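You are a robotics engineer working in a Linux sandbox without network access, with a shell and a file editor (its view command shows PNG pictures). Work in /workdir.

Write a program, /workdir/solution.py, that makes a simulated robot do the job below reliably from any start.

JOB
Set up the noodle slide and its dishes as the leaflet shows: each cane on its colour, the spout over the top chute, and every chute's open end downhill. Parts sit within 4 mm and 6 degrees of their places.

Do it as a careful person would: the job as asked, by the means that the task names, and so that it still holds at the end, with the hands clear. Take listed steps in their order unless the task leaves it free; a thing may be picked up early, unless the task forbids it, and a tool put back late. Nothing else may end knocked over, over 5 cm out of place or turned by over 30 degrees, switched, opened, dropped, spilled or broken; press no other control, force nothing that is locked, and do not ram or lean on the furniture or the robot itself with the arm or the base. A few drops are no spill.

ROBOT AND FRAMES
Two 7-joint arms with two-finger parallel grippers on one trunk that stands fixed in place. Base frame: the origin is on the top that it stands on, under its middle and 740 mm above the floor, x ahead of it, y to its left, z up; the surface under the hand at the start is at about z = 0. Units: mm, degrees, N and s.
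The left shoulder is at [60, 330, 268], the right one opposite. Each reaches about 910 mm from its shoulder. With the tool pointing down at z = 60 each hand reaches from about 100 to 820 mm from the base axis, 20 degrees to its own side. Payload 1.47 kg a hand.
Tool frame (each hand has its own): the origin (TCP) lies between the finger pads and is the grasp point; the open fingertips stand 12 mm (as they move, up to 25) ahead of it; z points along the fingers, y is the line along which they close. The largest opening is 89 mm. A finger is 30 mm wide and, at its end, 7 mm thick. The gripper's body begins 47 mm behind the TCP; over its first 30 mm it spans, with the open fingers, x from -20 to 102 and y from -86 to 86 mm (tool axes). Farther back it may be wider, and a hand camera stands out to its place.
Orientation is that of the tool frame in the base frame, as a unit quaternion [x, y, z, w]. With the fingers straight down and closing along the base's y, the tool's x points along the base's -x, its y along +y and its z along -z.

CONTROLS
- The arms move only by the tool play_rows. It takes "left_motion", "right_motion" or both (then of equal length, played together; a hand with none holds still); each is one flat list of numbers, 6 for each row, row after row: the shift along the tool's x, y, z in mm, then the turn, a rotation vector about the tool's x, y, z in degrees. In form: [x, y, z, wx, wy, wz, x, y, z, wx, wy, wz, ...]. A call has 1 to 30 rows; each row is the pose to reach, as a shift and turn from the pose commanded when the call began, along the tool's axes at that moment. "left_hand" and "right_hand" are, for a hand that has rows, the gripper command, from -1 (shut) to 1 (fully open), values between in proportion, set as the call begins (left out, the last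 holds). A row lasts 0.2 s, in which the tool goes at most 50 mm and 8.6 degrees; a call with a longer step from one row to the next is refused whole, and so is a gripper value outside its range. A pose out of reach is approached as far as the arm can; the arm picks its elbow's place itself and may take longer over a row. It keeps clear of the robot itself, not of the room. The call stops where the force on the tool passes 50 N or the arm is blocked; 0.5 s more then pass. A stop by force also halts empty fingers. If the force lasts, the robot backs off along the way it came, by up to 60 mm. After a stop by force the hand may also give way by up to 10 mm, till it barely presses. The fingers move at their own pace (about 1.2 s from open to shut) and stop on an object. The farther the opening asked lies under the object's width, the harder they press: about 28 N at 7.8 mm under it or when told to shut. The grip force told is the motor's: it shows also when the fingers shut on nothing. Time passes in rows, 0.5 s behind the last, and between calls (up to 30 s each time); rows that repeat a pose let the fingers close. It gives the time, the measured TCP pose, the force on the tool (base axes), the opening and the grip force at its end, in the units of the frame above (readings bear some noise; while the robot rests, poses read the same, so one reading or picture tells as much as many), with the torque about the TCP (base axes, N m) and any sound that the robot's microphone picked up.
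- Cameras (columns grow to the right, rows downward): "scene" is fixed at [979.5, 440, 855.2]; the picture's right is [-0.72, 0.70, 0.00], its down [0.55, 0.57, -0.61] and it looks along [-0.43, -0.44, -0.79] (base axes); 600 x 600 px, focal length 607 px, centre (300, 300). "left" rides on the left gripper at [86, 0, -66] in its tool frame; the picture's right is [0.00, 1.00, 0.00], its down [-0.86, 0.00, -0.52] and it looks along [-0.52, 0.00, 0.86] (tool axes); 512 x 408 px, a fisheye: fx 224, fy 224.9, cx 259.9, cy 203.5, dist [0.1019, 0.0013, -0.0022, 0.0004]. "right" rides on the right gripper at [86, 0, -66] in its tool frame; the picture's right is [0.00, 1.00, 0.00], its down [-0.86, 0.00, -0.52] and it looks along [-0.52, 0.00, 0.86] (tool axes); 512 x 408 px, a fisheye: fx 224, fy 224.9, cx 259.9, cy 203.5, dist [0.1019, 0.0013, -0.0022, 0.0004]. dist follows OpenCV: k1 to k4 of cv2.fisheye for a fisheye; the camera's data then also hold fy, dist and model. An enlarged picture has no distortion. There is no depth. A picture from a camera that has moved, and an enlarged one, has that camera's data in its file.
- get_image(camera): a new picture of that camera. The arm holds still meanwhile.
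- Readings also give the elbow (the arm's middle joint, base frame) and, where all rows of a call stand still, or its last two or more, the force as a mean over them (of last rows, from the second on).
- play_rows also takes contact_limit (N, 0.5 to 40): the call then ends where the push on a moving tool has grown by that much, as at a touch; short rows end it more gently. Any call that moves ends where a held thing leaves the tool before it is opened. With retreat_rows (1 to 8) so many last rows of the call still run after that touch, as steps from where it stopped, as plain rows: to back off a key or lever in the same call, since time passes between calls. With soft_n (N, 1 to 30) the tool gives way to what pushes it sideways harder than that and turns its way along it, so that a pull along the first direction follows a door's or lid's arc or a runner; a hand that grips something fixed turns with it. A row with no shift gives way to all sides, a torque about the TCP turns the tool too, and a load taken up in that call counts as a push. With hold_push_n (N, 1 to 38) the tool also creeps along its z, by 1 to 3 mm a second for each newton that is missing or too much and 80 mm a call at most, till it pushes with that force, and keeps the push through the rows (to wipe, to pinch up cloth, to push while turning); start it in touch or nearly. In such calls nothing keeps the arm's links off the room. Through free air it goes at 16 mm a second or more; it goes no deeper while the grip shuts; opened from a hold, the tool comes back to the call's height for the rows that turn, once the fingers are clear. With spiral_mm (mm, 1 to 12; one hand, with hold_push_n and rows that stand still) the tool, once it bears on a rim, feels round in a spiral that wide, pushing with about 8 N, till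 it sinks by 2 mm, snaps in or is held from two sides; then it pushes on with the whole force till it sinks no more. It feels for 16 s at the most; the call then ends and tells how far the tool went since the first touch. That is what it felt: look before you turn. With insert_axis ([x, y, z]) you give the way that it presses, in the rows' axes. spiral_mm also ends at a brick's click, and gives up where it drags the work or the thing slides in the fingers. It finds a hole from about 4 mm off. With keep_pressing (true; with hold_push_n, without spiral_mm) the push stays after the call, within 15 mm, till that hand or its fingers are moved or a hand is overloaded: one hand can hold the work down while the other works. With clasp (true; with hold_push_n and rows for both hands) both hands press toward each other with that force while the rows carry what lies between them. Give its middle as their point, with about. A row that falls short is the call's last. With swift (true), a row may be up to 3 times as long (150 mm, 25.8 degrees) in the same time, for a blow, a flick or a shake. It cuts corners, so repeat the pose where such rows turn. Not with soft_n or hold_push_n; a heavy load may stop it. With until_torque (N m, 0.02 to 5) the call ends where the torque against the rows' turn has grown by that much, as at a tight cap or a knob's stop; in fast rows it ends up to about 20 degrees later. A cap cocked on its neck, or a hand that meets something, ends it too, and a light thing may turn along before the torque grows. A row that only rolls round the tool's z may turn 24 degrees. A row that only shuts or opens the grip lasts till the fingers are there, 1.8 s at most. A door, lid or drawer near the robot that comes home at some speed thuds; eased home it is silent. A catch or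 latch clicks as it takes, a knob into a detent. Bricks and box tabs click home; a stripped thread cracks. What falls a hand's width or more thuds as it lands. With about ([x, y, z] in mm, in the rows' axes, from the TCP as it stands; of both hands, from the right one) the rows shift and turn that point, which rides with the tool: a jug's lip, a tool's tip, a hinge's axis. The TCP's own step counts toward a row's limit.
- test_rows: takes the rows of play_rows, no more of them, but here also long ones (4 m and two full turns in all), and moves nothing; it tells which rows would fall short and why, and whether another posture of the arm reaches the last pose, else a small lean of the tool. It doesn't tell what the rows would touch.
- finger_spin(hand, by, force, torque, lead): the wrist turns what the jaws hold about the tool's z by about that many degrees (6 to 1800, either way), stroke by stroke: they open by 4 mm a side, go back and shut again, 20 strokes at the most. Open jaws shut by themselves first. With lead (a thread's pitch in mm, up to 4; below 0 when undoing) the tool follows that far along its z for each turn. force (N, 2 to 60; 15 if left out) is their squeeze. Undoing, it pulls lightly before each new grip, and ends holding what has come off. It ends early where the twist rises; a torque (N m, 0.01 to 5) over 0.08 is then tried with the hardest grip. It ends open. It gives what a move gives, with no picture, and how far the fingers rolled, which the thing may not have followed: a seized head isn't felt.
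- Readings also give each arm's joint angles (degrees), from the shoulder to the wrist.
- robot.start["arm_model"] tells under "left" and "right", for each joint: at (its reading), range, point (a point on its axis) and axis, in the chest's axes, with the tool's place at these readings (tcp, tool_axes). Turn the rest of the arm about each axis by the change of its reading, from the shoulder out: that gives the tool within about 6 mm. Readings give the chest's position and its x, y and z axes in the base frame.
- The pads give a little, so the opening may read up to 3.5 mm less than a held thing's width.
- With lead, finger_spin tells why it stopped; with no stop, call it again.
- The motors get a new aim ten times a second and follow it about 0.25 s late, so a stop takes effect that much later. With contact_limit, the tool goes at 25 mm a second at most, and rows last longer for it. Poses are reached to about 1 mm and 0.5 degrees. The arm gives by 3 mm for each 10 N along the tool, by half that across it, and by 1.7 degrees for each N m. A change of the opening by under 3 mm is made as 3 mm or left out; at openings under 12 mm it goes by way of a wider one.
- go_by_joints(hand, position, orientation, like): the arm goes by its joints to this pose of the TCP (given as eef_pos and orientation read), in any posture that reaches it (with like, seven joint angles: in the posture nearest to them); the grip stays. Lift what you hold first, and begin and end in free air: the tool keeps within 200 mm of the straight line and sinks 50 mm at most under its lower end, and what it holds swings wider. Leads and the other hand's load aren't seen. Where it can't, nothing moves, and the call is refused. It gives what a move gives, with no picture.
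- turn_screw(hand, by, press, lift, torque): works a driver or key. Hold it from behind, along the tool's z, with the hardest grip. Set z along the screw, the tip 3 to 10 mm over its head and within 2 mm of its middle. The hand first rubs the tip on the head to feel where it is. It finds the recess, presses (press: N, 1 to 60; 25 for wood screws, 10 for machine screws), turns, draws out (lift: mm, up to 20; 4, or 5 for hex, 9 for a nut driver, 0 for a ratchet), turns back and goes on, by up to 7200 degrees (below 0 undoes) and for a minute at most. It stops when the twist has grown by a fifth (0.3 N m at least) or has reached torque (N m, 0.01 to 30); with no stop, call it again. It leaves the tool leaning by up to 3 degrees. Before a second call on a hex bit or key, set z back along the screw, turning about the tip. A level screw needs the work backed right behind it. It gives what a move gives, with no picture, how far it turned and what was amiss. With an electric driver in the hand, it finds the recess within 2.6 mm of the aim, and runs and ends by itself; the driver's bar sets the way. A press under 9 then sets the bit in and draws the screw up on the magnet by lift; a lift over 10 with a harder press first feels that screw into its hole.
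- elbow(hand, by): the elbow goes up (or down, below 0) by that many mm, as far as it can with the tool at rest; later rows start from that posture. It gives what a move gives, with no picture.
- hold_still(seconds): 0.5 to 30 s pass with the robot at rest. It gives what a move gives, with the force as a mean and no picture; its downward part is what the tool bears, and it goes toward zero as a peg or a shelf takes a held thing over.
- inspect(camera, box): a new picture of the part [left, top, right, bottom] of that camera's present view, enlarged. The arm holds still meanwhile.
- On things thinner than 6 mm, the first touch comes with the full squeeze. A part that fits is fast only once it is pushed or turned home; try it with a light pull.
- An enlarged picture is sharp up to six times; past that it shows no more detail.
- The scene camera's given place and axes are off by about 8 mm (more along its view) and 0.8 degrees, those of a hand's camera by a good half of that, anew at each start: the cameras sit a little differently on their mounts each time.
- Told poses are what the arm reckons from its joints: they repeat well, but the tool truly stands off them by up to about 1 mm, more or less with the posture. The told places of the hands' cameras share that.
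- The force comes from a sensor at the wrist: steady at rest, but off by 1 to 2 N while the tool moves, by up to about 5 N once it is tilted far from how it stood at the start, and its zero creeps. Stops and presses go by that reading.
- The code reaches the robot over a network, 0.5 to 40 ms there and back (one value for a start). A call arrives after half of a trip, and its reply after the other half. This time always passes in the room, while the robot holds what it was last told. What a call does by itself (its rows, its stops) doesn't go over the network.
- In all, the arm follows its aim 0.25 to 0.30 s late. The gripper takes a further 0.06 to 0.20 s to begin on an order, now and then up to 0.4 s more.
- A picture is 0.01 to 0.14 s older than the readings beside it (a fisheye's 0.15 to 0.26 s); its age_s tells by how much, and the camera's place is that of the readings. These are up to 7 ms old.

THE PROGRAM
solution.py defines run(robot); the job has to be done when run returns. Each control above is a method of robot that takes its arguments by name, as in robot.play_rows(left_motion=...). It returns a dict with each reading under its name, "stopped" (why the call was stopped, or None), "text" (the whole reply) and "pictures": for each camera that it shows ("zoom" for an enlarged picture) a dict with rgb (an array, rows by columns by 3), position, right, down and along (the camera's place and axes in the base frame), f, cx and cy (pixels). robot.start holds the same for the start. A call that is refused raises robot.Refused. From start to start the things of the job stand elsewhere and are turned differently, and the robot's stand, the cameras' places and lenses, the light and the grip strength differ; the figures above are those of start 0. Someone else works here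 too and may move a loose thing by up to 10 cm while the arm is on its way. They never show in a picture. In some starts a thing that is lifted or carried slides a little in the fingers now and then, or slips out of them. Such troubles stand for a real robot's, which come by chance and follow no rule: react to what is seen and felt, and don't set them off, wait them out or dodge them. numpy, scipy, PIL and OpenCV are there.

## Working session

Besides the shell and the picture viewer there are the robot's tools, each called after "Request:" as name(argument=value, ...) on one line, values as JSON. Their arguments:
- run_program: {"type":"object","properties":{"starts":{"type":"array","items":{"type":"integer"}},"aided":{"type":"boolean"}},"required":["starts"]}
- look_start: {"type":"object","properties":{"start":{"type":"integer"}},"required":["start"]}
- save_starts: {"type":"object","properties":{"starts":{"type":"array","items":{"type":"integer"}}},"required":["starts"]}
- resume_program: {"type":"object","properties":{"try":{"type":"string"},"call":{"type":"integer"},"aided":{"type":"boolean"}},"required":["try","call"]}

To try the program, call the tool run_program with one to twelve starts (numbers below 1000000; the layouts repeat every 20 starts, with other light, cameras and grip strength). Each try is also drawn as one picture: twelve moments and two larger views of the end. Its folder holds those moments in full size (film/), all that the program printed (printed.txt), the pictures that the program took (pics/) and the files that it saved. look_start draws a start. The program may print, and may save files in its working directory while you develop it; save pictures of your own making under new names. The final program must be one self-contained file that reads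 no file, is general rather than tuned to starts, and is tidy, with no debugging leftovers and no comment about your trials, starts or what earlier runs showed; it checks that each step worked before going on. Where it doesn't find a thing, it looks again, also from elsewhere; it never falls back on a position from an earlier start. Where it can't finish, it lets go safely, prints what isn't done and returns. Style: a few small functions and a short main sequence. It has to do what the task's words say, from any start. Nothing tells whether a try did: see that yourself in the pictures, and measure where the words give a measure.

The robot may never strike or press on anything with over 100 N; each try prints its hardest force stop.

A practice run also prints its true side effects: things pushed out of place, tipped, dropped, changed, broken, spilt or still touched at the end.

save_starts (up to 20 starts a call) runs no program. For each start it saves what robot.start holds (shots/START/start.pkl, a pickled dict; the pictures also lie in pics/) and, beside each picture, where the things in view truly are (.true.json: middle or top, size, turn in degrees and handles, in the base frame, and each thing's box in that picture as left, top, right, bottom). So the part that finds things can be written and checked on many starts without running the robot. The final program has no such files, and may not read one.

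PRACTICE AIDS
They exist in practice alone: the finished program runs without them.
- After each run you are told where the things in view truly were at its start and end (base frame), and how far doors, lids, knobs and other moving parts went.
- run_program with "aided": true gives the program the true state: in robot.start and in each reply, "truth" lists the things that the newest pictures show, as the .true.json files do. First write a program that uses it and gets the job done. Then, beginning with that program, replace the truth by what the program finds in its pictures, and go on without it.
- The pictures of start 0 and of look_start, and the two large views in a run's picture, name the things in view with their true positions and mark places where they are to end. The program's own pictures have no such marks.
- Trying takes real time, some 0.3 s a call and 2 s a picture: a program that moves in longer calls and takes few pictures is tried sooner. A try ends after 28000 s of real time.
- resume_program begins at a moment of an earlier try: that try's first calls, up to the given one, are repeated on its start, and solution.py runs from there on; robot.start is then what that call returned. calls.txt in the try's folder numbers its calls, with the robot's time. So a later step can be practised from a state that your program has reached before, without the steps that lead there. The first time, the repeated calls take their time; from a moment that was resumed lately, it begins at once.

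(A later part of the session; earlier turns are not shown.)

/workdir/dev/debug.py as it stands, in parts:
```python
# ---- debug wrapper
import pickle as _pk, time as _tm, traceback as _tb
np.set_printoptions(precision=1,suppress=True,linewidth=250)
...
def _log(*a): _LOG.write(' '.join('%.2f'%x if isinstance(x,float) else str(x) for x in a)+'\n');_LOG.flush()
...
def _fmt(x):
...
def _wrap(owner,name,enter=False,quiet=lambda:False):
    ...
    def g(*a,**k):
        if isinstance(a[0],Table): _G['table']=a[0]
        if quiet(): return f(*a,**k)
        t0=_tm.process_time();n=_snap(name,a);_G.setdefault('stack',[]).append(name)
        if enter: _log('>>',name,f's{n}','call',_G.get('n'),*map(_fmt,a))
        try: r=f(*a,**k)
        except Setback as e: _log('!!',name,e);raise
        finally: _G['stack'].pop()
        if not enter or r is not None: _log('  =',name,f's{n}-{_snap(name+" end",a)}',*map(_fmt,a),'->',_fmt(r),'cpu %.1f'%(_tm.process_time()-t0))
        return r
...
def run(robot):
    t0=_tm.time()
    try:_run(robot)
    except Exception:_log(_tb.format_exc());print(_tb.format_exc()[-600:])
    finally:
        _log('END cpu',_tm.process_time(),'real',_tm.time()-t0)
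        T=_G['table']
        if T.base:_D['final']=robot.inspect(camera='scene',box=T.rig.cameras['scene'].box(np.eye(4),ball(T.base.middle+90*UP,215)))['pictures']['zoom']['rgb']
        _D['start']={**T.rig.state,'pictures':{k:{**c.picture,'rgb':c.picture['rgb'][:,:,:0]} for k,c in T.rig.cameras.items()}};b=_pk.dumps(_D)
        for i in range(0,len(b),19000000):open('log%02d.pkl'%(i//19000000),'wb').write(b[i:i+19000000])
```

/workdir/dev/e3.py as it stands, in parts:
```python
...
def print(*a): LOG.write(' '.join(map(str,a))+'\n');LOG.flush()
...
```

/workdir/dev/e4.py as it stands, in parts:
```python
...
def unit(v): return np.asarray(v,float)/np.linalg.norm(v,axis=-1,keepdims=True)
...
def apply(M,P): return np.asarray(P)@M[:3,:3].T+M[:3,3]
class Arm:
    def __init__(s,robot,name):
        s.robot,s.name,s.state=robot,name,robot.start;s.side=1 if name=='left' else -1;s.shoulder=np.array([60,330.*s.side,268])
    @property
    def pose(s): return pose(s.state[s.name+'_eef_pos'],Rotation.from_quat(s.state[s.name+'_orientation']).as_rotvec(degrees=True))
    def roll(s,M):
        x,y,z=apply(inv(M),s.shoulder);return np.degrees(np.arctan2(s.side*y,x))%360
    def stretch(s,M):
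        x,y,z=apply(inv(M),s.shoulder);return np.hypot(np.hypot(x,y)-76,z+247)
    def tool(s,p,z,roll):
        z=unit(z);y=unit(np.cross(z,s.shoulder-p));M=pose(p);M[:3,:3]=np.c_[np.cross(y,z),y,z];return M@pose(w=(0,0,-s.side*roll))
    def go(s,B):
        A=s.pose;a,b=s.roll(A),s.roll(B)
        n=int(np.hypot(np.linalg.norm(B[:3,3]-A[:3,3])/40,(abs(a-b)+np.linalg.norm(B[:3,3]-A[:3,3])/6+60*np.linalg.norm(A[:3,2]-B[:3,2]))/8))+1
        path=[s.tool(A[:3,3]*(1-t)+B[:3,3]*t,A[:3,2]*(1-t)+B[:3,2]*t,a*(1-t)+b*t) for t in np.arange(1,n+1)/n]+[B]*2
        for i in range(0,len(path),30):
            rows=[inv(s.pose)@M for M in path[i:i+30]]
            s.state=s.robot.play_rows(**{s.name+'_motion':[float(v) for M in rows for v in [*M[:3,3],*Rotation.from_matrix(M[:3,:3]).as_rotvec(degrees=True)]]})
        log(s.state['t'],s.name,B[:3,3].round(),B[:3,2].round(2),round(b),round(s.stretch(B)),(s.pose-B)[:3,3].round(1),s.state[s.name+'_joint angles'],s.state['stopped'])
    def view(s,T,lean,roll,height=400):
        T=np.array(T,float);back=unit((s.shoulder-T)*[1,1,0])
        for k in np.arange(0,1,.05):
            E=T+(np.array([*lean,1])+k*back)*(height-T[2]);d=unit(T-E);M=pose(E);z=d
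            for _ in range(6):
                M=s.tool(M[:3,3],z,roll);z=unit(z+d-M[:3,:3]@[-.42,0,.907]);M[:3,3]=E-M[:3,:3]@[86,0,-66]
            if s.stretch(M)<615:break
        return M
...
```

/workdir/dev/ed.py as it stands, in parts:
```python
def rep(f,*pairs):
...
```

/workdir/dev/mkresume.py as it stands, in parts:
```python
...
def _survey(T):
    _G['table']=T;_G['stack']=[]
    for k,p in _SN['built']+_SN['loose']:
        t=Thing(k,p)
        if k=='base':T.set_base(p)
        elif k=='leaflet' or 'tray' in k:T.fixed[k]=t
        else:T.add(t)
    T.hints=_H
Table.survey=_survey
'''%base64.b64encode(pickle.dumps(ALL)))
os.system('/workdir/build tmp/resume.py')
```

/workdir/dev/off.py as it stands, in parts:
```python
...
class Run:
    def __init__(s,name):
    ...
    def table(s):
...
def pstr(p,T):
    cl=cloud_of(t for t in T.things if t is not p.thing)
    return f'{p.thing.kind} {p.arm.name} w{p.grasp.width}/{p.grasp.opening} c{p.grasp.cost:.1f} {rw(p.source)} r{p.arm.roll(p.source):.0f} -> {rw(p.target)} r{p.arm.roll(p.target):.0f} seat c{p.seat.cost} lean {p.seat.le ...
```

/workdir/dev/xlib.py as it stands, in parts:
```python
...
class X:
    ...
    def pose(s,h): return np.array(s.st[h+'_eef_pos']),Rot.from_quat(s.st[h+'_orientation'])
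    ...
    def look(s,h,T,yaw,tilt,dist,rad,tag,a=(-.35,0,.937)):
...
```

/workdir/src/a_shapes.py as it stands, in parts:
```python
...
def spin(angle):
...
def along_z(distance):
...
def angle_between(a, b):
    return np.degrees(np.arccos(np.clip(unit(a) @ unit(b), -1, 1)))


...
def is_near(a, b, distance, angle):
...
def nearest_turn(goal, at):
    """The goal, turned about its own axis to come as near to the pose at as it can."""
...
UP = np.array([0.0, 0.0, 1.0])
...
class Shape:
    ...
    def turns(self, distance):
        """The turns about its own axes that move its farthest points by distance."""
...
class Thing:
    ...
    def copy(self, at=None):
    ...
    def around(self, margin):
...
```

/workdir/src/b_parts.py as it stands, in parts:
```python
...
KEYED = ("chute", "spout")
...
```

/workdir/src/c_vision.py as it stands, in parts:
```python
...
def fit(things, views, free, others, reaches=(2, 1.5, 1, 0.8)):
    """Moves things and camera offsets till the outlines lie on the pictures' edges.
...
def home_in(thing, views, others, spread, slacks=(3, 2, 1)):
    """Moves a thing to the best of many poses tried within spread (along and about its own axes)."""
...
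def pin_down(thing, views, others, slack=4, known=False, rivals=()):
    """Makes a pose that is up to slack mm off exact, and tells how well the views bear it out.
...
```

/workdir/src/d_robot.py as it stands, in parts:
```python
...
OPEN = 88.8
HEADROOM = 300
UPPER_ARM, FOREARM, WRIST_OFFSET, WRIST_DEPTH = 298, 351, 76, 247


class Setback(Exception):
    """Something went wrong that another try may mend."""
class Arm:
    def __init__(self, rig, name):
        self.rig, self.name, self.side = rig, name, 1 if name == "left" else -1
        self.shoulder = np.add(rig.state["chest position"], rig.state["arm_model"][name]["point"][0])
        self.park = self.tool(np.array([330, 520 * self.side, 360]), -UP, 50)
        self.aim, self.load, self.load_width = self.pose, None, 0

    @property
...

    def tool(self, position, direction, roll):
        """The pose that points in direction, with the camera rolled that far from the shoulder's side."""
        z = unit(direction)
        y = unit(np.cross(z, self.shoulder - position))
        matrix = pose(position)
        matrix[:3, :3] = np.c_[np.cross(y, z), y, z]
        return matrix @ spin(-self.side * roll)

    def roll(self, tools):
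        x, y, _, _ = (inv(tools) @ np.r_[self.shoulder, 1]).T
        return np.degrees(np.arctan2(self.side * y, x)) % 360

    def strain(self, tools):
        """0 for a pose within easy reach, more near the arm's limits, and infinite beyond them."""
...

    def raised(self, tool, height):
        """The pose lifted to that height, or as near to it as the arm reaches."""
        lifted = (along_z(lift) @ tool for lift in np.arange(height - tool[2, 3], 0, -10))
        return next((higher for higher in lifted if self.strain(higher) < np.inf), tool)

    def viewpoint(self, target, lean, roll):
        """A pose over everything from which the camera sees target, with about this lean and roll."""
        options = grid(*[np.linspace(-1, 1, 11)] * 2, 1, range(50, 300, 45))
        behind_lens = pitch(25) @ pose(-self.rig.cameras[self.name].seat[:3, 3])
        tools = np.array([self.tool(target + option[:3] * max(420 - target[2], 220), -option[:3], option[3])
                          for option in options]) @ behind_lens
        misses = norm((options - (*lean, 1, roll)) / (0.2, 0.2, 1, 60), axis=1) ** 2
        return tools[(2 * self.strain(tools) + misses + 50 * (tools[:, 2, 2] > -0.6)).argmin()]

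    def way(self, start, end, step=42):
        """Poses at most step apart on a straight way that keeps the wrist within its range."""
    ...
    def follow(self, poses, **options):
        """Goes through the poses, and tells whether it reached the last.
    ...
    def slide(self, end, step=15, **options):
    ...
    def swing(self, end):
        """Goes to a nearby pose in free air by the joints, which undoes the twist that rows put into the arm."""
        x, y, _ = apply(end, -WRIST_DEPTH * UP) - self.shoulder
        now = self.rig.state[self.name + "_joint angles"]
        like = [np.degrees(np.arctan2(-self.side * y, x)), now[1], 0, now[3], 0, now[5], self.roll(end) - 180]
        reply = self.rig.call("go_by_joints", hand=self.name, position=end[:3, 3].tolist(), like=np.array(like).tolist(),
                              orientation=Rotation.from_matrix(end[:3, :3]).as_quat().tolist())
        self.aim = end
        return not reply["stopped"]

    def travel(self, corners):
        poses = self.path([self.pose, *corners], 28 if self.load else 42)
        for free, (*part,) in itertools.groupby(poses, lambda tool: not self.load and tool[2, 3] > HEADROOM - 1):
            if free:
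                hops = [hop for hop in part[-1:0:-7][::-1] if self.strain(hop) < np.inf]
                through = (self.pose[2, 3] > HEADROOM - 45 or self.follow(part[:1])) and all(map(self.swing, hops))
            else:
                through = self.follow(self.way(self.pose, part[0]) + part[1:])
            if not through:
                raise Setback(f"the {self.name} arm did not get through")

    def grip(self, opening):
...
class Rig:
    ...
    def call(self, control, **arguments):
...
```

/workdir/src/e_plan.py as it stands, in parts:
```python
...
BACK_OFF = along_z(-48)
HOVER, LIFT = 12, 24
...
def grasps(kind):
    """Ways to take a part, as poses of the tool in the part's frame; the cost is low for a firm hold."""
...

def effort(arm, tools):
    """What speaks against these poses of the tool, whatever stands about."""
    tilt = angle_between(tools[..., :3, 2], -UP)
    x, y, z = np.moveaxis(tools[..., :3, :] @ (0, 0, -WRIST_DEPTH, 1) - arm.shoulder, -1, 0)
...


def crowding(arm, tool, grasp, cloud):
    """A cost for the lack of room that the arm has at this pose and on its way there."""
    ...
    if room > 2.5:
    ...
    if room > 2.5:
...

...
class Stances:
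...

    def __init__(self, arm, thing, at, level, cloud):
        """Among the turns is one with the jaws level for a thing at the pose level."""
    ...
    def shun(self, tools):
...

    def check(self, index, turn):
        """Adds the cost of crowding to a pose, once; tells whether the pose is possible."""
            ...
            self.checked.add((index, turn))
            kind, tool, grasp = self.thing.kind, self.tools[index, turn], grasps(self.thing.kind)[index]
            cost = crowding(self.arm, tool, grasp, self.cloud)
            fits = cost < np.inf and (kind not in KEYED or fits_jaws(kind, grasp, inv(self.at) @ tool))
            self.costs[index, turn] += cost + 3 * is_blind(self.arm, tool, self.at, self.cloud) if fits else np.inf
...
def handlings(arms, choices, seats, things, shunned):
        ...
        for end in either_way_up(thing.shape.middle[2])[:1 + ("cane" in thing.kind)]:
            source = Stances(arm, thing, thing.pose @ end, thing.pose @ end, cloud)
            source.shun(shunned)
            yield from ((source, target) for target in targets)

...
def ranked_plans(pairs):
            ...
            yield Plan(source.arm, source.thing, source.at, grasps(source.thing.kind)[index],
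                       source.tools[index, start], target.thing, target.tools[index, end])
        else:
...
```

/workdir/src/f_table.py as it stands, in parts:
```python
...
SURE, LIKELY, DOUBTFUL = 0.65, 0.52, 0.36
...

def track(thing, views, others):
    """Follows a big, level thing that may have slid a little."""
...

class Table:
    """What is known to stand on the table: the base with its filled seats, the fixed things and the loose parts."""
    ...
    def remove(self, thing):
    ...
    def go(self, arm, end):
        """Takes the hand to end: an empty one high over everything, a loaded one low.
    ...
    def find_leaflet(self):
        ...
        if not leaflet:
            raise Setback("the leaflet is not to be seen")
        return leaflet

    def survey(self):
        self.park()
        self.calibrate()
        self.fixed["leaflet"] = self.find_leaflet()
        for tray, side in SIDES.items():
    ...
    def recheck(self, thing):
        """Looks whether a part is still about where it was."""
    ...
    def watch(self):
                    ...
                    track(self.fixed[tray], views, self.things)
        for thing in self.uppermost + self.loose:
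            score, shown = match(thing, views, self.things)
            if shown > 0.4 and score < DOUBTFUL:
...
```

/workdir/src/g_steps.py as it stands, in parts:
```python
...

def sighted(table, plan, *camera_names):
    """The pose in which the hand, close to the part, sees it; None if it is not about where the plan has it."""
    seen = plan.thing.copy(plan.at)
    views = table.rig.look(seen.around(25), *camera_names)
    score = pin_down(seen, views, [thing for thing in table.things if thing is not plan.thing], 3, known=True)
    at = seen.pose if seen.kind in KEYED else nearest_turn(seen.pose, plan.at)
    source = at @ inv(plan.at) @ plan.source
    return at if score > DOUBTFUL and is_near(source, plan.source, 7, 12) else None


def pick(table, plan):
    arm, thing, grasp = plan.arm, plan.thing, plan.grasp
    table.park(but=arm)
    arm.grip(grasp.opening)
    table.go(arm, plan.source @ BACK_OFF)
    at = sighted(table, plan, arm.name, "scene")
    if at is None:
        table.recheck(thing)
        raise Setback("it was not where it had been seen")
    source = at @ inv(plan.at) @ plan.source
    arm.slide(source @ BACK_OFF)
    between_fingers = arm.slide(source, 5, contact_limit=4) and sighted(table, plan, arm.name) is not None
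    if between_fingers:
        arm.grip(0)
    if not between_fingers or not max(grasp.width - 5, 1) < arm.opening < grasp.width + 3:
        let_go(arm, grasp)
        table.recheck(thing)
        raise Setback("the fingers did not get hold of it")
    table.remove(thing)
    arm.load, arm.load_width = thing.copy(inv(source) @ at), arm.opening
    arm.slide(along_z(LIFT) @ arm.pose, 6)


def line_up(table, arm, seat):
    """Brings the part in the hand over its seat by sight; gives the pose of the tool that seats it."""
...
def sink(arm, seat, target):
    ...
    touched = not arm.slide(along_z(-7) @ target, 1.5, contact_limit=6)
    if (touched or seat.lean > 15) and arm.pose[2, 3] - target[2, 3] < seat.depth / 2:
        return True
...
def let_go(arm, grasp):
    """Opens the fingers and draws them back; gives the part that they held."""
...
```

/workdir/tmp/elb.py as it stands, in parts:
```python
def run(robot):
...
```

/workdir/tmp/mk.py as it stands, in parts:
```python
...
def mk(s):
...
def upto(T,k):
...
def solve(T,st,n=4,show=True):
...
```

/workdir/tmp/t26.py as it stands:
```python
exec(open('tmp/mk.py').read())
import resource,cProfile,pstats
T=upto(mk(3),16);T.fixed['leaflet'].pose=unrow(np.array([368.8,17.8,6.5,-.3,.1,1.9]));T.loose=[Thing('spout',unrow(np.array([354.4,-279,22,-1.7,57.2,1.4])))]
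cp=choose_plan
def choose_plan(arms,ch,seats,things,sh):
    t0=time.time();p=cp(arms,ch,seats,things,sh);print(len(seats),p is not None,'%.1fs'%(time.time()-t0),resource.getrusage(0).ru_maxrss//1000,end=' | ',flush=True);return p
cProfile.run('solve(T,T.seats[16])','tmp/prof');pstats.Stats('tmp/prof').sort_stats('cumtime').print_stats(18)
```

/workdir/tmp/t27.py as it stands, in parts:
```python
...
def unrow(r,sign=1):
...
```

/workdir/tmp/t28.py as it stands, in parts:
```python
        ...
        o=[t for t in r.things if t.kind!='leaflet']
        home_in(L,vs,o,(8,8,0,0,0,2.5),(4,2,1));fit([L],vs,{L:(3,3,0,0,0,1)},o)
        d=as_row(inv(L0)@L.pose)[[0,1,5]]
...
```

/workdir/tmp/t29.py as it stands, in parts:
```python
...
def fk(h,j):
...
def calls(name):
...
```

```bash
cd /workdir && ./lq 022_start64 524 640 1 | grep -v go_by | cut -c1-190 | sed 's/ el [0-9]* \[[^]]*\]//' | head -120
```

```text
>> advance s222 call 536 <chute 
 PLAN left <chute [539.2 224.9 5.6 -0.2 -0.1 90] > w 40/62 seatc 0 src [539 224.8 52.7 0.2 0.1 -90] roll 102 dst [512.4 -61.6 191.1 0 0 -84.9] roll 136
 537 960.00 l 1 left_hand [329.9 520.1 360.2 -0.2 0 -94.9] F [0.1 0.5 0.1] w 61.7 
 540 965.90 l 6 [538.8 224.4 100.7 0.3 0 -89.8] F [0.1 0.2 0.3] w 61.7 
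 = pin_down s225-226 <chute [540 225.1 6.4 -0.7 -0.2 90] > v176,v177 3 -> 0.84
 543 967.70 l 2 [539.5 225.5 101.6 1 0.2 -89.8] F [0.1 0.2 0.3] w 61.7 
 544 970.50 l 11 cl [540.1 225.1 53.4 1 0.2 -89.8] F [-0.1 0.3 0.5] w 61.7 
 = pin_down s227-228 <chute [539.9 224.1 5.6 -0.1 -0.1 90.1] > v178 3 -> 0.62
 546 972.90 l 1 left_hand [539.9 224.8 53.8 0.7 0.4 -89.8] F [0.3 0.2 0.7] w 39.6 
 547 974.60 l 6 [539.9 224.7 78 0.7 0.4 -89.8] F [0 0.3 -0.1] w 39.6 
 548 977.30 l 21 [539.7 224.6 193.2 0.9 0.4 -89.9] F [-0.1 0.4 0.1] w 0.0 stopped in row 6 (left hand): the held thing left the tool; the commanded pose is now the measured one stopped in ro
!! advance it slipped out of the fingers
 549 978.30 l 2 [539.1 224.8 264.1 1 0.3 -89.8] F [0.1 0.4 0.2] w 0.0 
 = base s229 v179 moved [-0.07, 0.04, -0.01] 0.80 0.59 0.79 0.90 0.87 0.53 0.83 0.76 0.77 0.79 0.85 0.85 0.73 0.77 0.75
 557 988.40 l 1 left_hand [446.9 252.4 345.7 0.2 -13.2 -150.1] F [0.3 0.6 0.3] w 88.8 
>> search s230 call 565 v181,v182,v183,v184 [539.7 224.6 0] 150
 = pin_down s232-233 <chute [534.9 246.3 14.1 55.3 -3.4 86.6] > v185,v186,v187,v188,v189 -> 0.73
 + <chute [534.9 246.3 14.1 55.3 -3.4 86.6] > loose
>> advance s235 call 580 <chute 
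 PLAN left <chute [534.9 246.3 14.1 55.3 -3.4 86.6] > w 9/19 seatc 0 src [578.4 243.4 46.7 -37 2.5 -93.4] roll 96 dst [491.9 -63.5 194.4 32.7 2.9 -84.9] roll 147
 581 1053.70 l 1 left_hand [539.4 91.5 360 11.4 8.6 -64.5] F [0.3 0.1 0.2] w 19.7 
 582 1056.20 l 10 [605.2 233.9 97 -35.1 3 -92.6] F [-0.1 0.2 -0.1] w 19.7 left hand out of reach, approached as far as the arm can=row 9 (row 9: the arm is stretched; short by 16.0 mm and 3.
 miss False [-4.3 -7.4 13.8] [1.2 -2.5 0.8]
!! advance the left arm did not get through
 583 1059.10 l 9 [397.4 448.4 294.1 -9 0.5 -97.9] F [0.3 0.5 0.4] w 19.7 
 = base s238 v190 moved [-0.01, 0.0, 0.0] 0.80 0.59 0.80 0.89 0.89 0.53 0.83 0.77 0.77 0.79 0.85 0.85 0.73 0.76 0.75
>> advance s239 call 587 <chute 
 PLAN left <chute [534.9 246.3 14.1 55.3 -3.4 86.6] > w 9/19 seatc 6 src [578.4 243.4 46.7 -37 2.5 86.6] roll 276 dst [655.5 225.4 57.4 32.9 -0 89.9] roll 286
 589 1069.60 l 24 [602.4 247.9 89.8 -36.3 2.6 82.8] F [0 0.1 0.7] w 19.2 left hand out of reach, approached as far as the arm can=row 23 (row 23: the arm is stretched; short by 12.0 mm and 5
 miss False [-7.1 6.6 6.6] [-3 -0.8 -3.8]
!! advance the left arm did not get through
 590 1074.50 l 21 [396.9 452.1 291.8 -9.3 0.6 -54.6] F [0.1 0.2 0.6] w 19.7 
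 = base s242 v193 moved [0.04, -0.03, 0.0] 0.80 0.59 0.78 0.88 0.89 0.53 0.83 0.77 0.77 0.79 0.85 0.85 0.74 0.76 0.75
>> advance s243 call 594 <chute 
 PLAN left <chute [534.9 246.3 14.1 55.3 -3.4 86.6] > w 9/19 seatc 0 src [578.4 243.4 46.7 -37 2.5 -93.4] roll 96 dst [491.9 -63.4 194.4 32.7 2.9 -84.9] roll 147
 596 1082.80 l 11 [601.5 246.8 88.6 -36.4 2.7 -93.8] F [0.2 0.2 0.4] w 19.7 left hand out of reach, approached as far as the arm can=row 10 (row 10: the arm is stretched; short by 11.0 mm an
 miss False [-8 5.5 5.4] [-0.1 -0.8 -0.4]
!! advance the left arm did not get through
 597 1085.50 l 9 [397 452.7 291.6 -9.4 0.5 -98.3] F [-0.1 0.3 0.3] w 19.7 
 = base s246 v196 moved [0.0, -0.02, 0.01] 0.79 0.59 0.79 0.89 0.89 0.54 0.83 0.77 0.77 0.79 0.86 0.85 0.73 0.76 0.75
>> advance s247 call 601 <chute 
 PLAN left <chute [534.9 246.3 14.1 55.3 -3.4 86.6] > w 9/19 seatc 0 src [579.9 252.9 47.9 -33.8 -26.4 -72.9] roll 103 dst [490.3 -54.1 195.6 30.9 -26 -103.2] roll 128
 603 1094.50 l 10 [607.5 274.5 79.3 -33.9 -26.1 -73.3] F [-0.1 0.8 0.7] w 19.7 
 = pin_down s250-251 <chute [535 246.6 13.8 55.3 -3.1 86.9] > v199,v200 3 -> 0.59
 606 1096.20 l 2 [608.1 275.5 79.5 -33.6 -26.4 -72.8] F [-0.1 0.6 0.6] w 19.7 
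 607 1099.00 l 11 cl [579.4 252.8 47.8 -33.6 -26.4 -72.8] F [-0.1 0.4 0.7] w 19.7 
 = pin_down s252-253 <chute [534.6 246 12.6 55.3 -3.3 86.8] > v201 3 -> 0.63
 609 1100.70 l 1 left_hand [579.4 253 48.4 -33.4 -26.5 -72.5] F [-1.1 0.5 4] w 8.9 
 610 1102.50 l 6 [579.3 252.9 71.7 -33.5 -26.6 -72.6] F [0.2 0.6 0] w 8.9 
 611 1110.90 l 24 [490.1 -54 232.2 30.6 -26.3 -103.3] F [-0.6 0.4 -0.3] w 8.9 
 612 1112.70 l 6 cl [491.6 -54.7 220.2 30.9 -25.9 -103.1] F [1.7 0 0.2] w 8.9 
 = align s254-255 <chute [509.8 -63.6 164.2 0.6 -1.6 94] > v202,v203 3 -> 0.72
 615 1118.30 l 2 [495.3 -49.9 226.3 32 -26.6 -102.2] F [2.4 0.7 1.6] w 8.9 
 = align s256-257 <chute [514.2 -59 169.7 0.4 0.2 95.4] > v204,v205 6 -> 0.70
 618 1124.10 l 2 [489.7 -50.8 210 31.4 -26.5 -102.5] F [-0.1 1.7 -2.5] w 7.2 
 miss False [-3.5 1.9 -6.5] [0.3 0.8 -0.2]
 619 1127.40 l 13 cl [494.2 -55.6 200.5 32.4 -26.7 -103.3] F [0.1 0.5 -0.6] w 6.5 stopped in row 13 touch
 = sink True
 620 1128.50 l 1 left_hand [493.6 -56.4 200.4 32.4 -26.7 -103.3] F [0.3 0.6 -0.1] w 18.7 
 621 1136.40 l 5 [466.3 -33.8 232.7 32.4 -26.7 -103.3] F [0.1 0.1 -0.1] w 18.7 
 = align s260-261 <chute [529.3 -58.5 144.9 -3.4 -7 94.7] > v206,v207 -> 0.15
>> recheck s262 call 623 <chute [514.2 -64.6 144.3 -0.8 -0.1 94.7] >
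 624 1166.10 l 1 [466.5 -33.8 266.6 32.4 -26.8 -103.3] F [0 0.3 -0.2] w 18.7 
 630 1179.30 r 1 right_hand [528.8 -150.2 332.1 -12.4 29.3 165.7] F [0.4 0.1 -0.3] w 88.8 
 = pin_down s264-265 <chute [510.2 -77.3 142.7 0.9 15.6 94.8] > v208,v209,v210 -> 0.12
 = base s267 v211 moved [-0.15, 0.06, 0.04] 0.77 0.59 0.80 0.84 0.81 0.49 0.84 0.76 0.77 0.79 0.85 0.85 0.73 0.70 0.04
>> recheck s268 call 639 <red cane [508.8 -22 16 0 -0 95.1] >
 = pin_down s270-271 <red cane [524.6 15.4 19.3 -7.1 -12.9 94.7] > v213,v214,v215 -> 0.16
```

```bash
cd /workdir && ./py - <<'E'
__name__='x'
exec(open('tmp/t29.py').read())
T=mk(0)
for n,h,p,j in calls('022_start64'):
    if 607<=n<=624:
        a=T.rig.arms[h];M=unrow(p,-1);x,y,z=apply(inv(M),a.shoulder);print(n,p,j,round(np.hypot(x,y)),a.strain(M).round(2))
E
grep -h -B1 '^        miss' runs/02[012]_*/log.txt | grep -v '^--' | cut -c1-210 | sed 's/  */ /g' | head -40
```

```text
607 [579.4 252.8  47.8 -33.6 -26.4 -72.8] [ -2.  58.  -2.  63.  27. 100. -91.] 556 0.14
609 [579.4 253.   48.4 -33.4 -26.5 -72.5] [ -2.  57.  -2.  64.  27. 100. -91.] 556 0.12
610 [579.3 252.9  71.7 -33.5 -26.6 -72.6] [ -2.  55.  -2.  64.  27. 102. -90.] 543 0.13
611 [ 490.1  -54.   232.2   30.6  -26.3 -103.3] [ 20.   2.  17. 135. -22.  -2. -33.] 384 0.0
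612 [ 491.6  -54.7  220.2   30.9  -25.9 -103.1] [ 29.   4.   6. 134. -38.  -4. -19.] 377 0.0
615 [ 495.3  -49.9  226.3   32.   -26.6 -102.2] [ 34.   4.   0. 133. -46.  -5. -11.] 367 0.0
618 [ 489.7  -50.8  210.    31.4  -26.5 -102.5] [ 45.   6. -12. 132. -59.  -7.   2.] 358 0.0
619 [ 494.2  -55.6  200.5   32.4  -26.7 -103.3] [  42.   10.  -11.  119. -109.   -7.   52.] 346 0.0
620 [ 493.6  -56.4  200.4   32.4  -26.7 -103.3] [  42.   10.  -11.  119. -109.   -7.   51.] 346 0.0
621 [ 466.3  -33.8  232.7   32.4  -26.7 -103.3] [ 49.  -1. -16. 136. -67.  -5.   7.] 345 0.0
624 [ 466.5  -33.8  266.6   32.4  -26.8 -103.3] [ 60.  -7. -23. 139. -38.   0. -19.] 370 0.0
 . 617 1066.90 r 5 [424.6 95.5 262.3 8.1 -39.5 100.8] F [-0.4 0.8 1.2] w 64.0 el 359 [-104 -67 116 24 16 125 -65] right hand out of reach, approached as far as the arm can=row 3 (row 3: the arm
 miss False [ 0.9 -11.3 -11.6] [-0.2 0.1 0.2]
 . 403 708.10 l 10 [321.2 227.5 103.3 8.6 17.6 58.1] F [-1.2 1.9 17.6] w 22.0 el 557 [ 22 -23 12 163 -21 44 107] 
 miss False [ 0.8 -2.6 6.5] [ 0.4 -0.1 -0.2]
 . 582 1056.20 l 10 [605.2 233.9 97. -35.1 3. -92.6] F [-0.1 0.2 -0.1] w 19.7 el 298 [ 9 74 -3 22 6 121 -83] left hand out of reach, approached as far as the arm can=row 9 (row 9: the arm is str
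 miss False [-4.3 -7.4 13.8] [ 1.2 -2.5 0.8]
 . 589 1069.60 l 24 [602.4 247.9 89.8 -36.3 2.6 82.8] F [0. 0.1 0.7] w 19.2 el 295 [ 7 74 -1 22 3 122 89] left hand out of reach, approached as far as the arm can=row 23 (row 23: the arm is stre
 miss False [-7.1 6.6 6.6] [-3. -0.8 -3.8]
 . 596 1082.80 l 11 [601.5 246.8 88.6 -36.4 2.7 -93.8] F [0.2 0.2 0.4] w 19.7 el 299 [ 6 73 6 24 -2 121 -84] left hand out of reach, approached as far as the arm can=row 10 (row 10: the arm is stre
 miss False [-8. 5.5 5.4] [-0.1 -0.8 -0.4]
 . 618 1124.10 l 2 [ 489.7 -50.8 210. 31.4 -26.5 -102.5] F [-0.1 1.7 -2.5] w 7.2 el 554 [ 45 6 -12 132 -59 -7 2] 
 miss False [-3.5 1.9 -6.5] [ 0.3 0.8 -0.2]
```

```bash
cd /workdir && cat dev/ed.py; ./py - <<'E'
from ed import rep
rep('d',
'''        self.park = self.tool(np.array([330, 520 * self.side, 360]), -UP, 50)
        self.aim, self.load, self.load_width = self.pose, None, 0
''','''        self.aim, self.load, self.load_width, self.outward = self.pose, None, 0, CRAMPED
''',
'''HEADROOM = 300
''','''HEADROOM = 300
# How far an arm turns outwards. Its shoulder then swings forwards, where the leaflet may stand.
CRAMPED, FREE = 15, 35
''',
'''    def tool(self, position''','''    @property
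    def park(self):
        return self.tool(np.r_[apply(pose(self.shoulder) @ spin(self.side * self.outward), (330, 0, 0))[:2], 360], -UP, 50)

    def tool(self, position''',
('    def roll(self, tools):','    def raised('),
'''    def shoulder_from(self, tools):
        """The shoulder's x, y and z in the frame of each tool pose."""
        return np.einsum("...ij,...i->j...", tools[..., :3, :3], self.shoulder - tools[..., :3, 3])

    def roll(self, tools):
        x, y, _ = self.shoulder_from(tools)
        return np.degrees(np.arctan2(self.side * y, x)) % 360

    def heading(self, tools):
        """How far the arm is turned inwards at these poses."""
        out = behind(tools, WRIST_DEPTH) - self.shoulder
        return np.degrees(np.arctan2(-self.side * out[..., 1], out[..., 0]))

    def strain(self, tools):
        """0 for a pose within easy reach, more near the arm's limits, and infinite beyond them."""
        x, y, z = self.shoulder_from(tools)
        stretch = np.hypot(np.hypot(x, y) - WRIST_OFFSET, z + WRIST_DEPTH)
        ahead, left, _ = np.moveaxis(behind(tools, 200), -1, 0)
        excess = np.clip([(stretch - 590) / 42, (260 - stretch) / 110, (abs(self.roll(tools) - 168) - 120) / 30,
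                          (200 - np.hypot(x, y)) / 80, (300 - np.hypot(ahead, left)) / 70, (200 - ahead) / 60,
                          (-self.side * left - 220) / 80], 0, None)
        return np.where(excess.max(0) > 1, np.inf, (excess ** 2).sum(0))

    def joints(self, tools):
        """Where the elbow, kept up, and the wrist are at these poses."""
        back, axis = behind(tools, WRIST_DEPTH), tools[..., :3, 2]
        wrist = back + WRIST_OFFSET * unit(np.cross(axis, np.cross(self.shoulder - back, axis)))
        stretch, out = norm(wrist - self.shoulder, axis=-1, keepdims=True), unit(wrist - self.shoulder)
        along = (UPPER_ARM ** 2 - FOREARM ** 2 + stretch ** 2) / (2 * stretch)
        rise = np.sqrt((UPPER_ARM ** 2 - along ** 2).clip(0))
        return self.shoulder + along * out + rise * unit(UP - out[..., 2:] * out), wrist

    def limbs(self, tool):
        """Points along the upper arm and the forearm."""
        elbow, wrist = self.joints(tool)
        return np.vstack([np.linspace(self.shoulder, elbow, 8), np.linspace(elbow, wrist, 10)])

    def effort(self, tools):
        """What speaks against these poses, whatever stands about. With a straight wrist the tool strays from its way."""
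        elbow, wrist = self.joints(tools)
        forearm = unit(wrist - elbow + FOREARM_OFFSET * UP)
        tilt, bend = angle_between(tools[..., :3, 2], -UP), angle_between(tools[..., :3, 2], forearm)
        heading, depth = self.heading(tools), self.shoulder[2] - behind(tools, WRIST_DEPTH)[..., 2]
        excess = [tilt / 30, (28 - bend) / 8, (heading - 35) / 15, (-heading - self.outward) / 15, (depth - 70) / 40]
        return np.where(tilt < 81, self.strain(tools) + (np.clip(excess, 0, None) ** 2).sum(0), np.inf)

''',
'UPPER_ARM, FOREARM, WRIST_OFFSET, WRIST_DEPTH = 298, 351, 76, 247','UPPER_ARM, FOREARM, FOREARM_OFFSET, WRIST_OFFSET, WRIST_DEPTH = 298, 351, 100, 76, 247',
'''class Arm:
''','''def behind(tools, distance):
    return tools[..., :3, 3] - distance * tools[..., :3, 2]


class Arm:
''',
'''        return tools[(2 * self.strain(tools) + misses + 50 * (tools[:, 2, 2] > -0.6)).argmin()]
''','''        overturn = ((-self.heading(tools) - self.outward).clip(0) / 5) ** 2
        return tools[(2 * self.strain(tools) + misses + overturn + 50 * (tools[:, 2, 2] > -0.6)).argmin()]
''',
'''        x, y, _ = apply(end, -WRIST_DEPTH * UP) - self.shoulder
''','',
'np.degrees(np.arctan2(-self.side * y, x)), now[1]','self.heading(end), now[1]',
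'''    def travel(self''','''    def carry(self, poses):
        """Follows the poses in stages, and lifts the elbow again where it has swung out to the side."""
        for first in range(0, len(poses), 10):
            if self.rig.state[self.name + "_elbow"][2] < self.joints(self.pose)[0][2] - 20:
                with suppress(Setback):
                    self.rig.call("elbow", hand=self.name, by=100)
            if not self.follow(poses[first:first + 10]):
                return False
        return True

    def travel(self''',
'through = self.follow(self.way(self.pose, part[0]) + part[1:])','through = self.carry(self.way(self.pose, part[0]) + part[1:])')
rep('a','np.clip(unit(a) @ unit(b), -1, 1)','np.clip((unit(a) * unit(b)).sum(-1), -1, 1)')
rep('e',('def effort(','def crowding('),'',
('    def __init__(self, arm, thing, at, level, cloud):','    def check('),
'''    def __init__(self, arm, thing, at, level, cloud, shunned=()):
        """Among the turns is one with the jaws level for a thing at the pose level."""
        self.arm, self.thing, self.at, self.cloud, self.checked = arm, thing, at, cloud, set()
        first = np.degrees(np.arctan2(level[2, 1], level[2, 0]))
        self.turns = at @ [spin(angle) for angle in ((0, 180) if thing.kind == "chute" else first + np.arange(0, 360, 15))]
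        tools = self.turns @ [[grasp.pose] for grasp in grasps(thing.kind)]
        self.costs = arm.effort(tools) + arm.strain(along_z(45) @ tools).clip(0, 6) / 2
        for tool in shunned:
            change = tools - tool
            self.costs += (norm(change[..., :3], axis=(2, 3)) < 0.6) * (2 + 3 * (norm(change[..., 3], axis=2) < 15))

    def tool(self, index, turn):
        return self.turns[turn] @ grasps(self.thing.kind)[index].pose

''',
'self.thing.kind, self.tools[index, turn],','self.thing.kind, self.tool(index, turn),',
'source.tools[index, start], target.thing, target.tools[index, end]','source.tool(index, start), target.thing, target.tool(index, end)',
'''            cost = crowding(self.arm, tool, grasp, self.cloud)
''','''            cost = crowding(self.arm, tool, grasp, self.cloud) if self.arm.strain(tool @ BACK_OFF) < np.inf else np.inf
''')
E
sed -i 's/effort(p.arm,x)/p.arm.effort(x)/' dev/off.py
./py - <<'E'
__name__='x'
exec(open('tmp/t29.py').read())
T=mk(0);rows=[]
for d in sorted(glob.glob('runs/022_*')):
    for n,h,p,j in calls(d[5:]):
        if j[5]<45:
            a=T.rig.arms[h];M=unrow(p,-1);e,w=a.joints(M)
            if norm(fk(h,j)[0][3]-e)<30:rows.append([j[5],*[angle_between(M[:3,2],w-e+k*UP)-abs(j[5]) for k in(-100,0,80,100,120,140)]])
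rows=np.array(rows)
for lo in(-10,10,20,30):
    r=rows[(rows[:,0]>=lo)&(rows[:,0]<lo+(20 if lo<0 else 10))];print(lo,len(r),r.mean(0),r.std(0))
E
```

```text
def rep(f,*pairs):
    import glob
    p=glob.glob(f'/workdir/src/{f}_*.py')[0] if len(f)==1 else '/workdir/'+f;s=open(p).read()
    for a,b in zip(pairs[::2],pairs[1::2]):
        if isinstance(a,tuple):
            i=s.index(a[0]);j=s.index(a[1],i+1) if a[1] else len(s);s=s[:i]+b+s[j:]
        else:
            assert a in s,(f,a);s=s.replace(a,b)
    open(p,'w').write(s)
-10 13 [-1.08  3.06  5.39 15.35 18.46 21.8  25.39] [5.12 2.49 6.82 6.32 6.15 6.01 5.9 ]
10 11 [15.55  3.99 11.49 20.66 23.54 26.69 30.11] [3.09 1.86 2.38 4.31 4.75 5.14 5.48]
20 57 [26.89  3.85 12.41 22.51 25.61 28.97 32.6 ] [1.96 1.41 1.19 1.76 1.94 2.12 2.29]
30 334 [35.22  2.86 13.02 24.32 27.65 31.19 34.93] [2.7  0.88 0.45 0.79 0.87 0.93 0.97]
```

```bash
cd /workdir && ./py - <<'E'
from ed import rep
rep('d','298, 351, 100, 76','298, 351, 130, 76','forearm = unit(wrist - elbow + FOREARM_OFFSET * UP)','forearm = wrist - elbow - FOREARM_OFFSET * UP')
rep('e','''thing.pose @ end, thing.pose @ end, cloud)
            source.shun(shunned)
''','''thing.pose @ end, thing.pose @ end, cloud, shunned)
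''')
rep('f','''            raise Setback("the leaflet is not to be seen")
        return leaflet
''','''            raise Setback("the leaflet is not to be seen")
        self.fixed["leaflet"] = leaflet
        for arm in self.rig.arms.values():
            arm.outward = FREE if norm(leaflet.points - arm.shoulder, axis=1).min() > 140 else CRAMPED
''','self.fixed["leaflet"] = self.find_leaflet()','self.find_leaflet()',
'''        for thing in self.uppermost + self.loose:
''','''        track(self.fixed["leaflet"], views, self.things, 8)
        for thing in self.uppermost + self.loose:
''',
('def track(','class Table'),'''def track(thing, views, others, slack=3):
    """Follows a big, level thing that may have slid by about slack mm."""
    home_in(thing, views, others, (slack, slack, 0, 0, 0, slack / 3), (slack / 2, 2, 1))
    fit([thing], views, {thing: (3, 3, 0, 0, 0, 1)}, others)


''')
rep('g',('def sighted(','def line_up('),'''def sighted(table, plan, *camera_names):
    """The plan, suited to the part as the hand sees it from close by; None if that is not about where it should be."""
    seen = plan.thing.copy(plan.at)
    views = table.rig.look(seen.around(25), *camera_names)
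    score = pin_down(seen, views, [thing for thing in table.things if thing is not plan.thing], 3, known=True)
    at = seen.pose if seen.kind in KEYED else nearest_turn(seen.pose, plan.at)
    source = at @ inv(plan.at) @ plan.source
    return plan._replace(at=at, source=source) if score > DOUBTFUL and is_near(source, plan.source, 7, 12) else None


def pick(table, plan):
    arm, thing, grasp = plan.arm, plan.thing, plan.grasp
    table.park(but=arm)
    arm.grip(grasp.opening)
    table.go(arm, plan.source @ BACK_OFF)
    plan = sighted(table, plan, arm.name, "scene")
    if not plan:
        table.recheck(thing)
        raise Setback("it was not where it had been seen")
    arm.slide(plan.source @ BACK_OFF)
    between_fingers = arm.slide(plan.source, 5, contact_limit=4) and sighted(table, plan, arm.name)
    if between_fingers:
        arm.grip(0)
    if not between_fingers or not max(grasp.width - 5, 1) < arm.opening < grasp.width + 3:
        let_go(arm, grasp)
        table.recheck(thing)
        raise Setback("the fingers did not get hold of it")
    table.remove(thing)
    arm.load, arm.load_width = thing.copy(inv(plan.source) @ plan.at), arm.opening
    arm.slide(along_z(LIFT) @ arm.pose, 6)


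''','< seat.depth / 2:','< 0.45 * seat.depth:')
rep('dev/debug.py',"_log('END cpu',_tm.process_time(),","_log('END cpu',_tm.process_time(),'mem',_rs.getrusage(0).ru_maxrss//1000,'leaflet',_fmt(_G['table'].fixed.get('leaflet')),",'import pickle as _pk,','import resource as _rs, pickle as _pk,',
"'cpu %.1f'%(_tm.process_time()-t0))","'cpu %.1f'%(_tm.process_time()-t0),'m%d'%(_rs.getrusage(0).ru_maxrss//1000))")
E
./py tmp/t26.py 2>&1 | cut -c1-200 | head -50; cat tmp/t21.py tmp/t22.py
```

```text
   19s spout right w42/64 c3.5 [353 -228 44 -1 18] r274 -> [431 -396 47 -12 -12] r131 seat c0 lean 88 e0.5 c0.4 e0.3 c0.0
   2s spout right w42/64 c3.0 [427 -400 45 9 9] r117 -> [497 -147 241 22 63] r281 seat c4 lean 0 e0.5 c0.7 e6.3 c0.0
   0s spout right w42/64 c2.2 [504 -132 237 -0 0] r279 -> [504 -132 237 -0 -0] r153 seat c0 lean 0 e0.0 c0.0 e0.0 c0.0
Sun Jan  3 20:44:28 2027    tmp/prof

         7240904 function calls (7240743 primitive calls) in 20.955 seconds

   Ordered by: cumulative time
   List reduced from 309 to 18 due to restriction <18>

   ncalls  tottime  percall  cumtime  percall filename:lineno(function)
        1    0.000    0.000   20.955   20.955 {built-in method builtins.exec}
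        1    0.000    0.000   20.955   20.955 <string>:1(<module>)
        1    0.000    0.000   20.955   20.955 <string>:18(solve)
     34/6    0.000    0.000   20.921    3.487 {built-in method builtins.next}
        3    0.000    0.000   20.919    6.973 /workdir/src/g_steps.py:67(plan_move)
        8    0.000    0.000   20.919    2.615 /workdir/src/g_steps.py:28(plans)
        7    0.000    0.000   19.496    2.785 /workdir/src/g_steps.py:34(move)
        7    0.015    0.002   19.496    2.785 /workdir/src/e_plan.py:185(choose_plan)
       12    0.048    0.004   13.849    1.154 /workdir/src/e_plan.py:164(ranked_plans)
        3    0.000    0.000   13.749    4.583 /workdir/src/g_steps.py:37(aside)
    24093    0.086    0.000   13.393    0.001 /workdir/src/e_plan.py:136(check)
     8405    1.284    0.000   11.441    0.001 /workdir/src/e_plan.py:97(crowding)
     5988    1.726    0.000    9.814    0.002 /workdir/src/e_plan.py:37(clearance)
    16908    0.090    0.000    6.145    0.000 /workdir/src/a_shapes.py:228(distance)
   142900    1.732    0.000    5.897    0.000 /workdir/src/a_shapes.py:159(distance)
   437200    5.757    0.000    5.757    0.000 {method 'reduce' of 'numpy.ufunc' objects}
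      139    0.002    0.000    4.018    0.029 /workdir/src/e_plan.py:147(handlings)
      146    0.442    0.003    3.993    0.027 /workdir/src/e_plan.py:122(__init__)


exec(open('tmp/mk.py').read())
for s in map(int,sys.argv[1:]):
    T=mk(s);t0=time.time();print('layout',s,flush=True)
    for st in T.seats:
        t1=time.time()
        if not solve(T,st,show=False):break
        if time.time()-t1>8:print('   slow',st.kind,'%.0f'%(time.time()-t1))
exec(open('tmp/mk.py').read())
for s in (5,17,15,1,8,18):
    print(s);T=upto(mk(s),16);solve(T,T.seats[16])
print(65);T=upto(mk(5),16);T.loose=[Thing('spout',unrow(np.array([302.6,-269.6,20.6,-52.4,-23,113])))];solve(T,T.seats[16])
```

```bash
cd /workdir && sed -i 's/home_in(L,vs,o,(8,8,0,0,0,2.5),(4,2,1));fit(\[L\],vs,{L:(3,3,0,0,0,1)},o)/track(L,vs,o,8)/' tmp/t28.py && (./py tmp/t28.py $(ls runs | grep 022_ | grep -v 63) > tmp/o28.txt 2>&1 &) ; timeout 570 ./py tmp/t21.py 0 1 2 3 4 5 6 7 8 9 10 11 12 13 14 15 16 17 18 19 2>&1 | cut -c1-160; cat tmp/o28.txt
```

```text
layout 0
   slow basket 13
   3s spout right w42/64 c2.4 [327 -347 37 6 12] r279 -> [443 37 236 -22 63] r92 seat c4 lean 0 e0.8 c1.3 e6.3 c0.0
   0s spout left w42/64 c2.2 [437 52 237 0 0] r60 -> [437 52 237 -0 -0] r236 seat c0 lean 0 e0.0 c0.0 e0.0 c0.0
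layout 1
   slow basket 9
   7s spout right w42/64 c3.5 [246 -319 40 -12 -9] r153 -> [429 -396 47 -12 -12] r131 seat c0 lean 88 e0.9 c0.8 e0.3 c0.0
   2s spout right w42/64 c4.6 [430 -395 49 26 26] r277 -> [525 -158 234 -2 50] r98 seat c4 lean 0 e3.1 c0.0 e2.8 c0.0
   0s spout right w42/64 c2.2 [524 -138 237 -0 0] r214 -> [524 -138 237 -0 -0] r127 seat c0 lean 0 e0.0 c0.0 e0.0 c0.0
   slow spout 9
layout 2
   slow basket 9
   slow yellow cane 17
layout 3
   slow basket 9
layout 4
   slow basket 10
layout 5
   slow basket 9
   19s spout right w12/34 c7.5 [301 -306 39 1 16] r265 -> [487 -393 44 -17 0] r172 seat c0 lean 88 e1.1 c1.3 e0.3 c1.0
   1s spout right w42/64 c3.5 [413 -393 43 28 -0] r163 -> [493 -144 245 -2 60] r278 seat c4 lean 0 e4.1 c1.1 e4.0 c0.0
   0s spout right w42/64 c2.2 [493 -130 237 -0 -0] r233 -> [493 -130 237 -0 -0] r124 seat c0 lean 0 e0.0 c0.0 e0.0 c0.0
   slow spout 20
layout 6
   slow basket 10
   slow yellow cane 16
   slow yellow cane 19
layout 7
   slow basket 8
layout 8
   slow basket 10
layout 9
   slow basket 10
layout 10
   slow white cane 14
   1s spout right w42/64 c2.9 [354 -319 57 0 11] r139 -> [661 -104 243 22 -20] r67 seat c4 lean 0 e0.3 c0.0 e1.0 c0.0
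   0s spout right w42/64 c2.3 [665 -111 239 2 10] r120 -> [664 -107 239 8 -6] r239 seat c0 lean 0 e0.1 c0.0 e0.1 c0.1
layout 11
   slow basket 8
   slow blue cane 11
layout 12
layout 13
022_start60 call 91 [ 1.8 -0.1  0.2] 0.97 0.98
022_start62 0.98
022_start64 call 113 [1.3 1.2 0.1] 0.97 0.97
022_start66 call 101 [2.4 1.3 0.2] 0.98 0.99
022_start67 0.99
022_start68 call 99 [ 0.1 -2.8 -0. ] 0.92 0.99
022_start70 call 133 [  7.7 -21.6   0.4] 0.81 call 170 [  7.8 -31.    0.4] 0.97 0.96
022_start73 call 105 [18.  -3.1  5. ] 0.94 call 649 [13.5 -2.6  4.1] 0.94 call 685 [12.7 -4.2  4.1] 0.94 call 757 [11.4 -8.4  4.1] 0.95 call 800 [14.9 -8.2  5.1] 0.94 call 828 [17.  -8.4  5.7] 0.97 0.97
022_start75 0.99
022_start77 call 111 [ 1.4 -0.7 -0.3] 0.97 call 674 [ 16.8 -12.    0. ] 0.95 0.99
022_start85 call 99 [ 4.3  2.1 -0.1] 0.96 0.99
```

```bash
cd /workdir && ./py - <<'E'
from ed import rep
rep('tmp/mk.py',"    return T\ndef upto","    for a in T.rig.arms.values():a.outward=FREE if norm(T.fixed['leaflet'].points-a.shoulder,axis=1).min()>140 else CRAMPED\n    return T\ndef upto")
rep('dev/mkresume.py',"    T.hints=_H\n","    T.hints=_H\n    for a in T.rig.arms.values():a.outward=FREE if norm(T.fixed['leaflet'].points-a.shoulder,axis=1).min()>140 else CRAMPED\n")
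E
(./py tmp/t21.py 13 14 15 16 > tmp/o1.txt 2>&1 &) ; timeout 500 ./py tmp/t21.py 17 18 19 2>&1 | cut -c1-160; ./py - <<'E' | cut -c1-150 | grep -v '^$'
exec(open('tmp/mk.py').read())
import cProfile,pstats
for s,k in((3,1),(2,6)):
    T=upto(mk(s),k);grasps(T.seats[k].kind)
    cProfile.run('solve(T,T.seats[k])','tmp/prof');pstats.Stats('tmp/prof').sort_stats('cumtime').print_stats('src',10)
E
cat tmp/o1.txt | cut -c1-160
```

```text
layout 17
   slow basket 8
   14s spout right w12/22 c8.0 [290 -296 40 -11 11] r224 -> [483 -363 44 -12 -12] r136 seat c0 lean 88 e0.5 c1.2 e0.3 c2.2
   2s spout right w42/64 c3.0 [434 -412 45 9 9] r115 -> [490 -138 241 14 70] r278 seat c4 lean 0 e0.4 c0.7 e6.3 c0.0
   0s spout right w42/64 c2.2 [494 -122 237 -0 0] r286 -> [494 -122 237 -0 -0] r156 seat c0 lean 0 e0.0 c0.0 e0.0 c0.0
   slow spout 16
layout 18
   slow basket 9
   1s spout right w42/64 c4.6 [282 -394 43 -36 9] r180 -> [486 -205 236 -6 49] r92 seat c4 lean 0 e1.6 c0.6 e2.8 c0.0
   0s spout right w42/64 c2.2 [483 -185 237 -0 -0] r174 -> [483 -185 237 0 -0] r87 seat c0 lean 0 e0.0 c0.0 e0.0 c0.0
layout 19
   slow basket 9
   slow yellow cane 9
   slow white cane 10
   10s basket right w80/89 c6.7 [647 -392 55 -0 0] r206 -> [640 -84 68 -0 0] r286 seat c0 lean 0 e0.0 c0.0 e0.0 c7.5
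Sun Jan  3 20:56:46 2027    tmp/prof
         1769515 function calls (1769427 primitive calls) in 9.618 seconds
   Ordered by: cumulative time
   List reduced from 288 to 82 due to restriction <'src'>
   List reduced from 82 to 10 due to restriction <10>
   ncalls  tottime  percall  cumtime  percall filename:lineno(function)
        1    0.000    0.000    9.606    9.606 /workdir/src/g_steps.py:67(plan_move)
        2    0.000    0.000    9.606    4.803 /workdir/src/g_steps.py:28(plans)
        1    0.000    0.000    9.533    9.533 /workdir/src/g_steps.py:34(move)
        1    0.000    0.000    9.533    9.533 /workdir/src/e_plan.py:185(choose_plan)
        2    0.010    0.005    9.371    4.685 /workdir/src/e_plan.py:164(ranked_plans)
     2890    0.027    0.000    9.339    0.003 /workdir/src/e_plan.py:136(check)
     1957    0.638    0.000    8.759    0.004 /workdir/src/e_plan.py:97(crowding)
     2221    0.760    0.000    6.895    0.003 /workdir/src/e_plan.py:37(clearance)
     6253    0.037    0.000    5.343    0.001 /workdir/src/a_shapes.py:228(distance)
    53016    1.224    0.000    5.220    0.000 /workdir/src/a_shapes.py:159(distance)
   6s yellow cane left w24/46 c2.4 [424 235 55 0 0] r103 -> [620 63 65 -0 0] r201 seat c0 lean 0 e0.0 c0.0 e0.0 c0.6
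Sun Jan  3 20:56:51 2027    tmp/prof
         866062 function calls (865951 primitive calls) in 5.533 seconds
   Ordered by: cumulative time
   List reduced from 286 to 82 due to restriction <'src'>
   List reduced from 82 to 10 due to restriction <10>
   ncalls  tottime  percall  cumtime  percall filename:lineno(function)
        1    0.000    0.000    5.514    5.514 /workdir/src/g_steps.py:67(plan_move)
        2    0.000    0.000    5.514    2.757 /workdir/src/g_steps.py:28(plans)
        1    0.000    0.000    5.503    5.503 /workdir/src/g_steps.py:34(move)
        1    0.001    0.001    5.503    5.503 /workdir/src/e_plan.py:185(choose_plan)
        2    0.004    0.002    5.258    2.629 /workdir/src/e_plan.py:164(ranked_plans)
      769    0.012    0.000    5.238    0.007 /workdir/src/e_plan.py:136(check)
      663    0.334    0.001    4.932    0.007 /workdir/src/e_plan.py:97(crowding)
      977    0.482    0.000    4.087    0.004 /workdir/src/e_plan.py:37(clearance)
     2638    0.019    0.000    3.132    0.001 /workdir/src/a_shapes.py:228(distance)
    22012    0.680    0.000    3.067    0.000 /workdir/src/a_shapes.py:159(distance)
layout 13
   slow basket 11
layout 14
   slow basket 9
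   slow yellow cane 10
layout 15
```

```bash
cd /workdir && sleep 75; cut -c1-160 tmp/o1.txt | tail -9; pgrep -f t21 | wc -l; ./build && rm -rf tmp/src_026 && cp -r src tmp/src_026
```

```text
layout 15
   slow basket 9
   slow yellow cane 9
   45s spout right w12/34 c7.5 [322 -311 39 -1 16] r256 -> [487 -394 44 -17 0] r172 seat c0 lean 88 e0.6 c1.4 e0.3 c1.0
   2s spout right w42/64 c2.9 [418 -394 43 28 0] r163 -> [608 103 240 49 -24] r80 seat c0 lean 0 e4.1 c1.2 e6.0 c0.0
   slow spout 46
layout 16
   slow basket 9
   slow yellow cane 8
0
1801 solution.py
```

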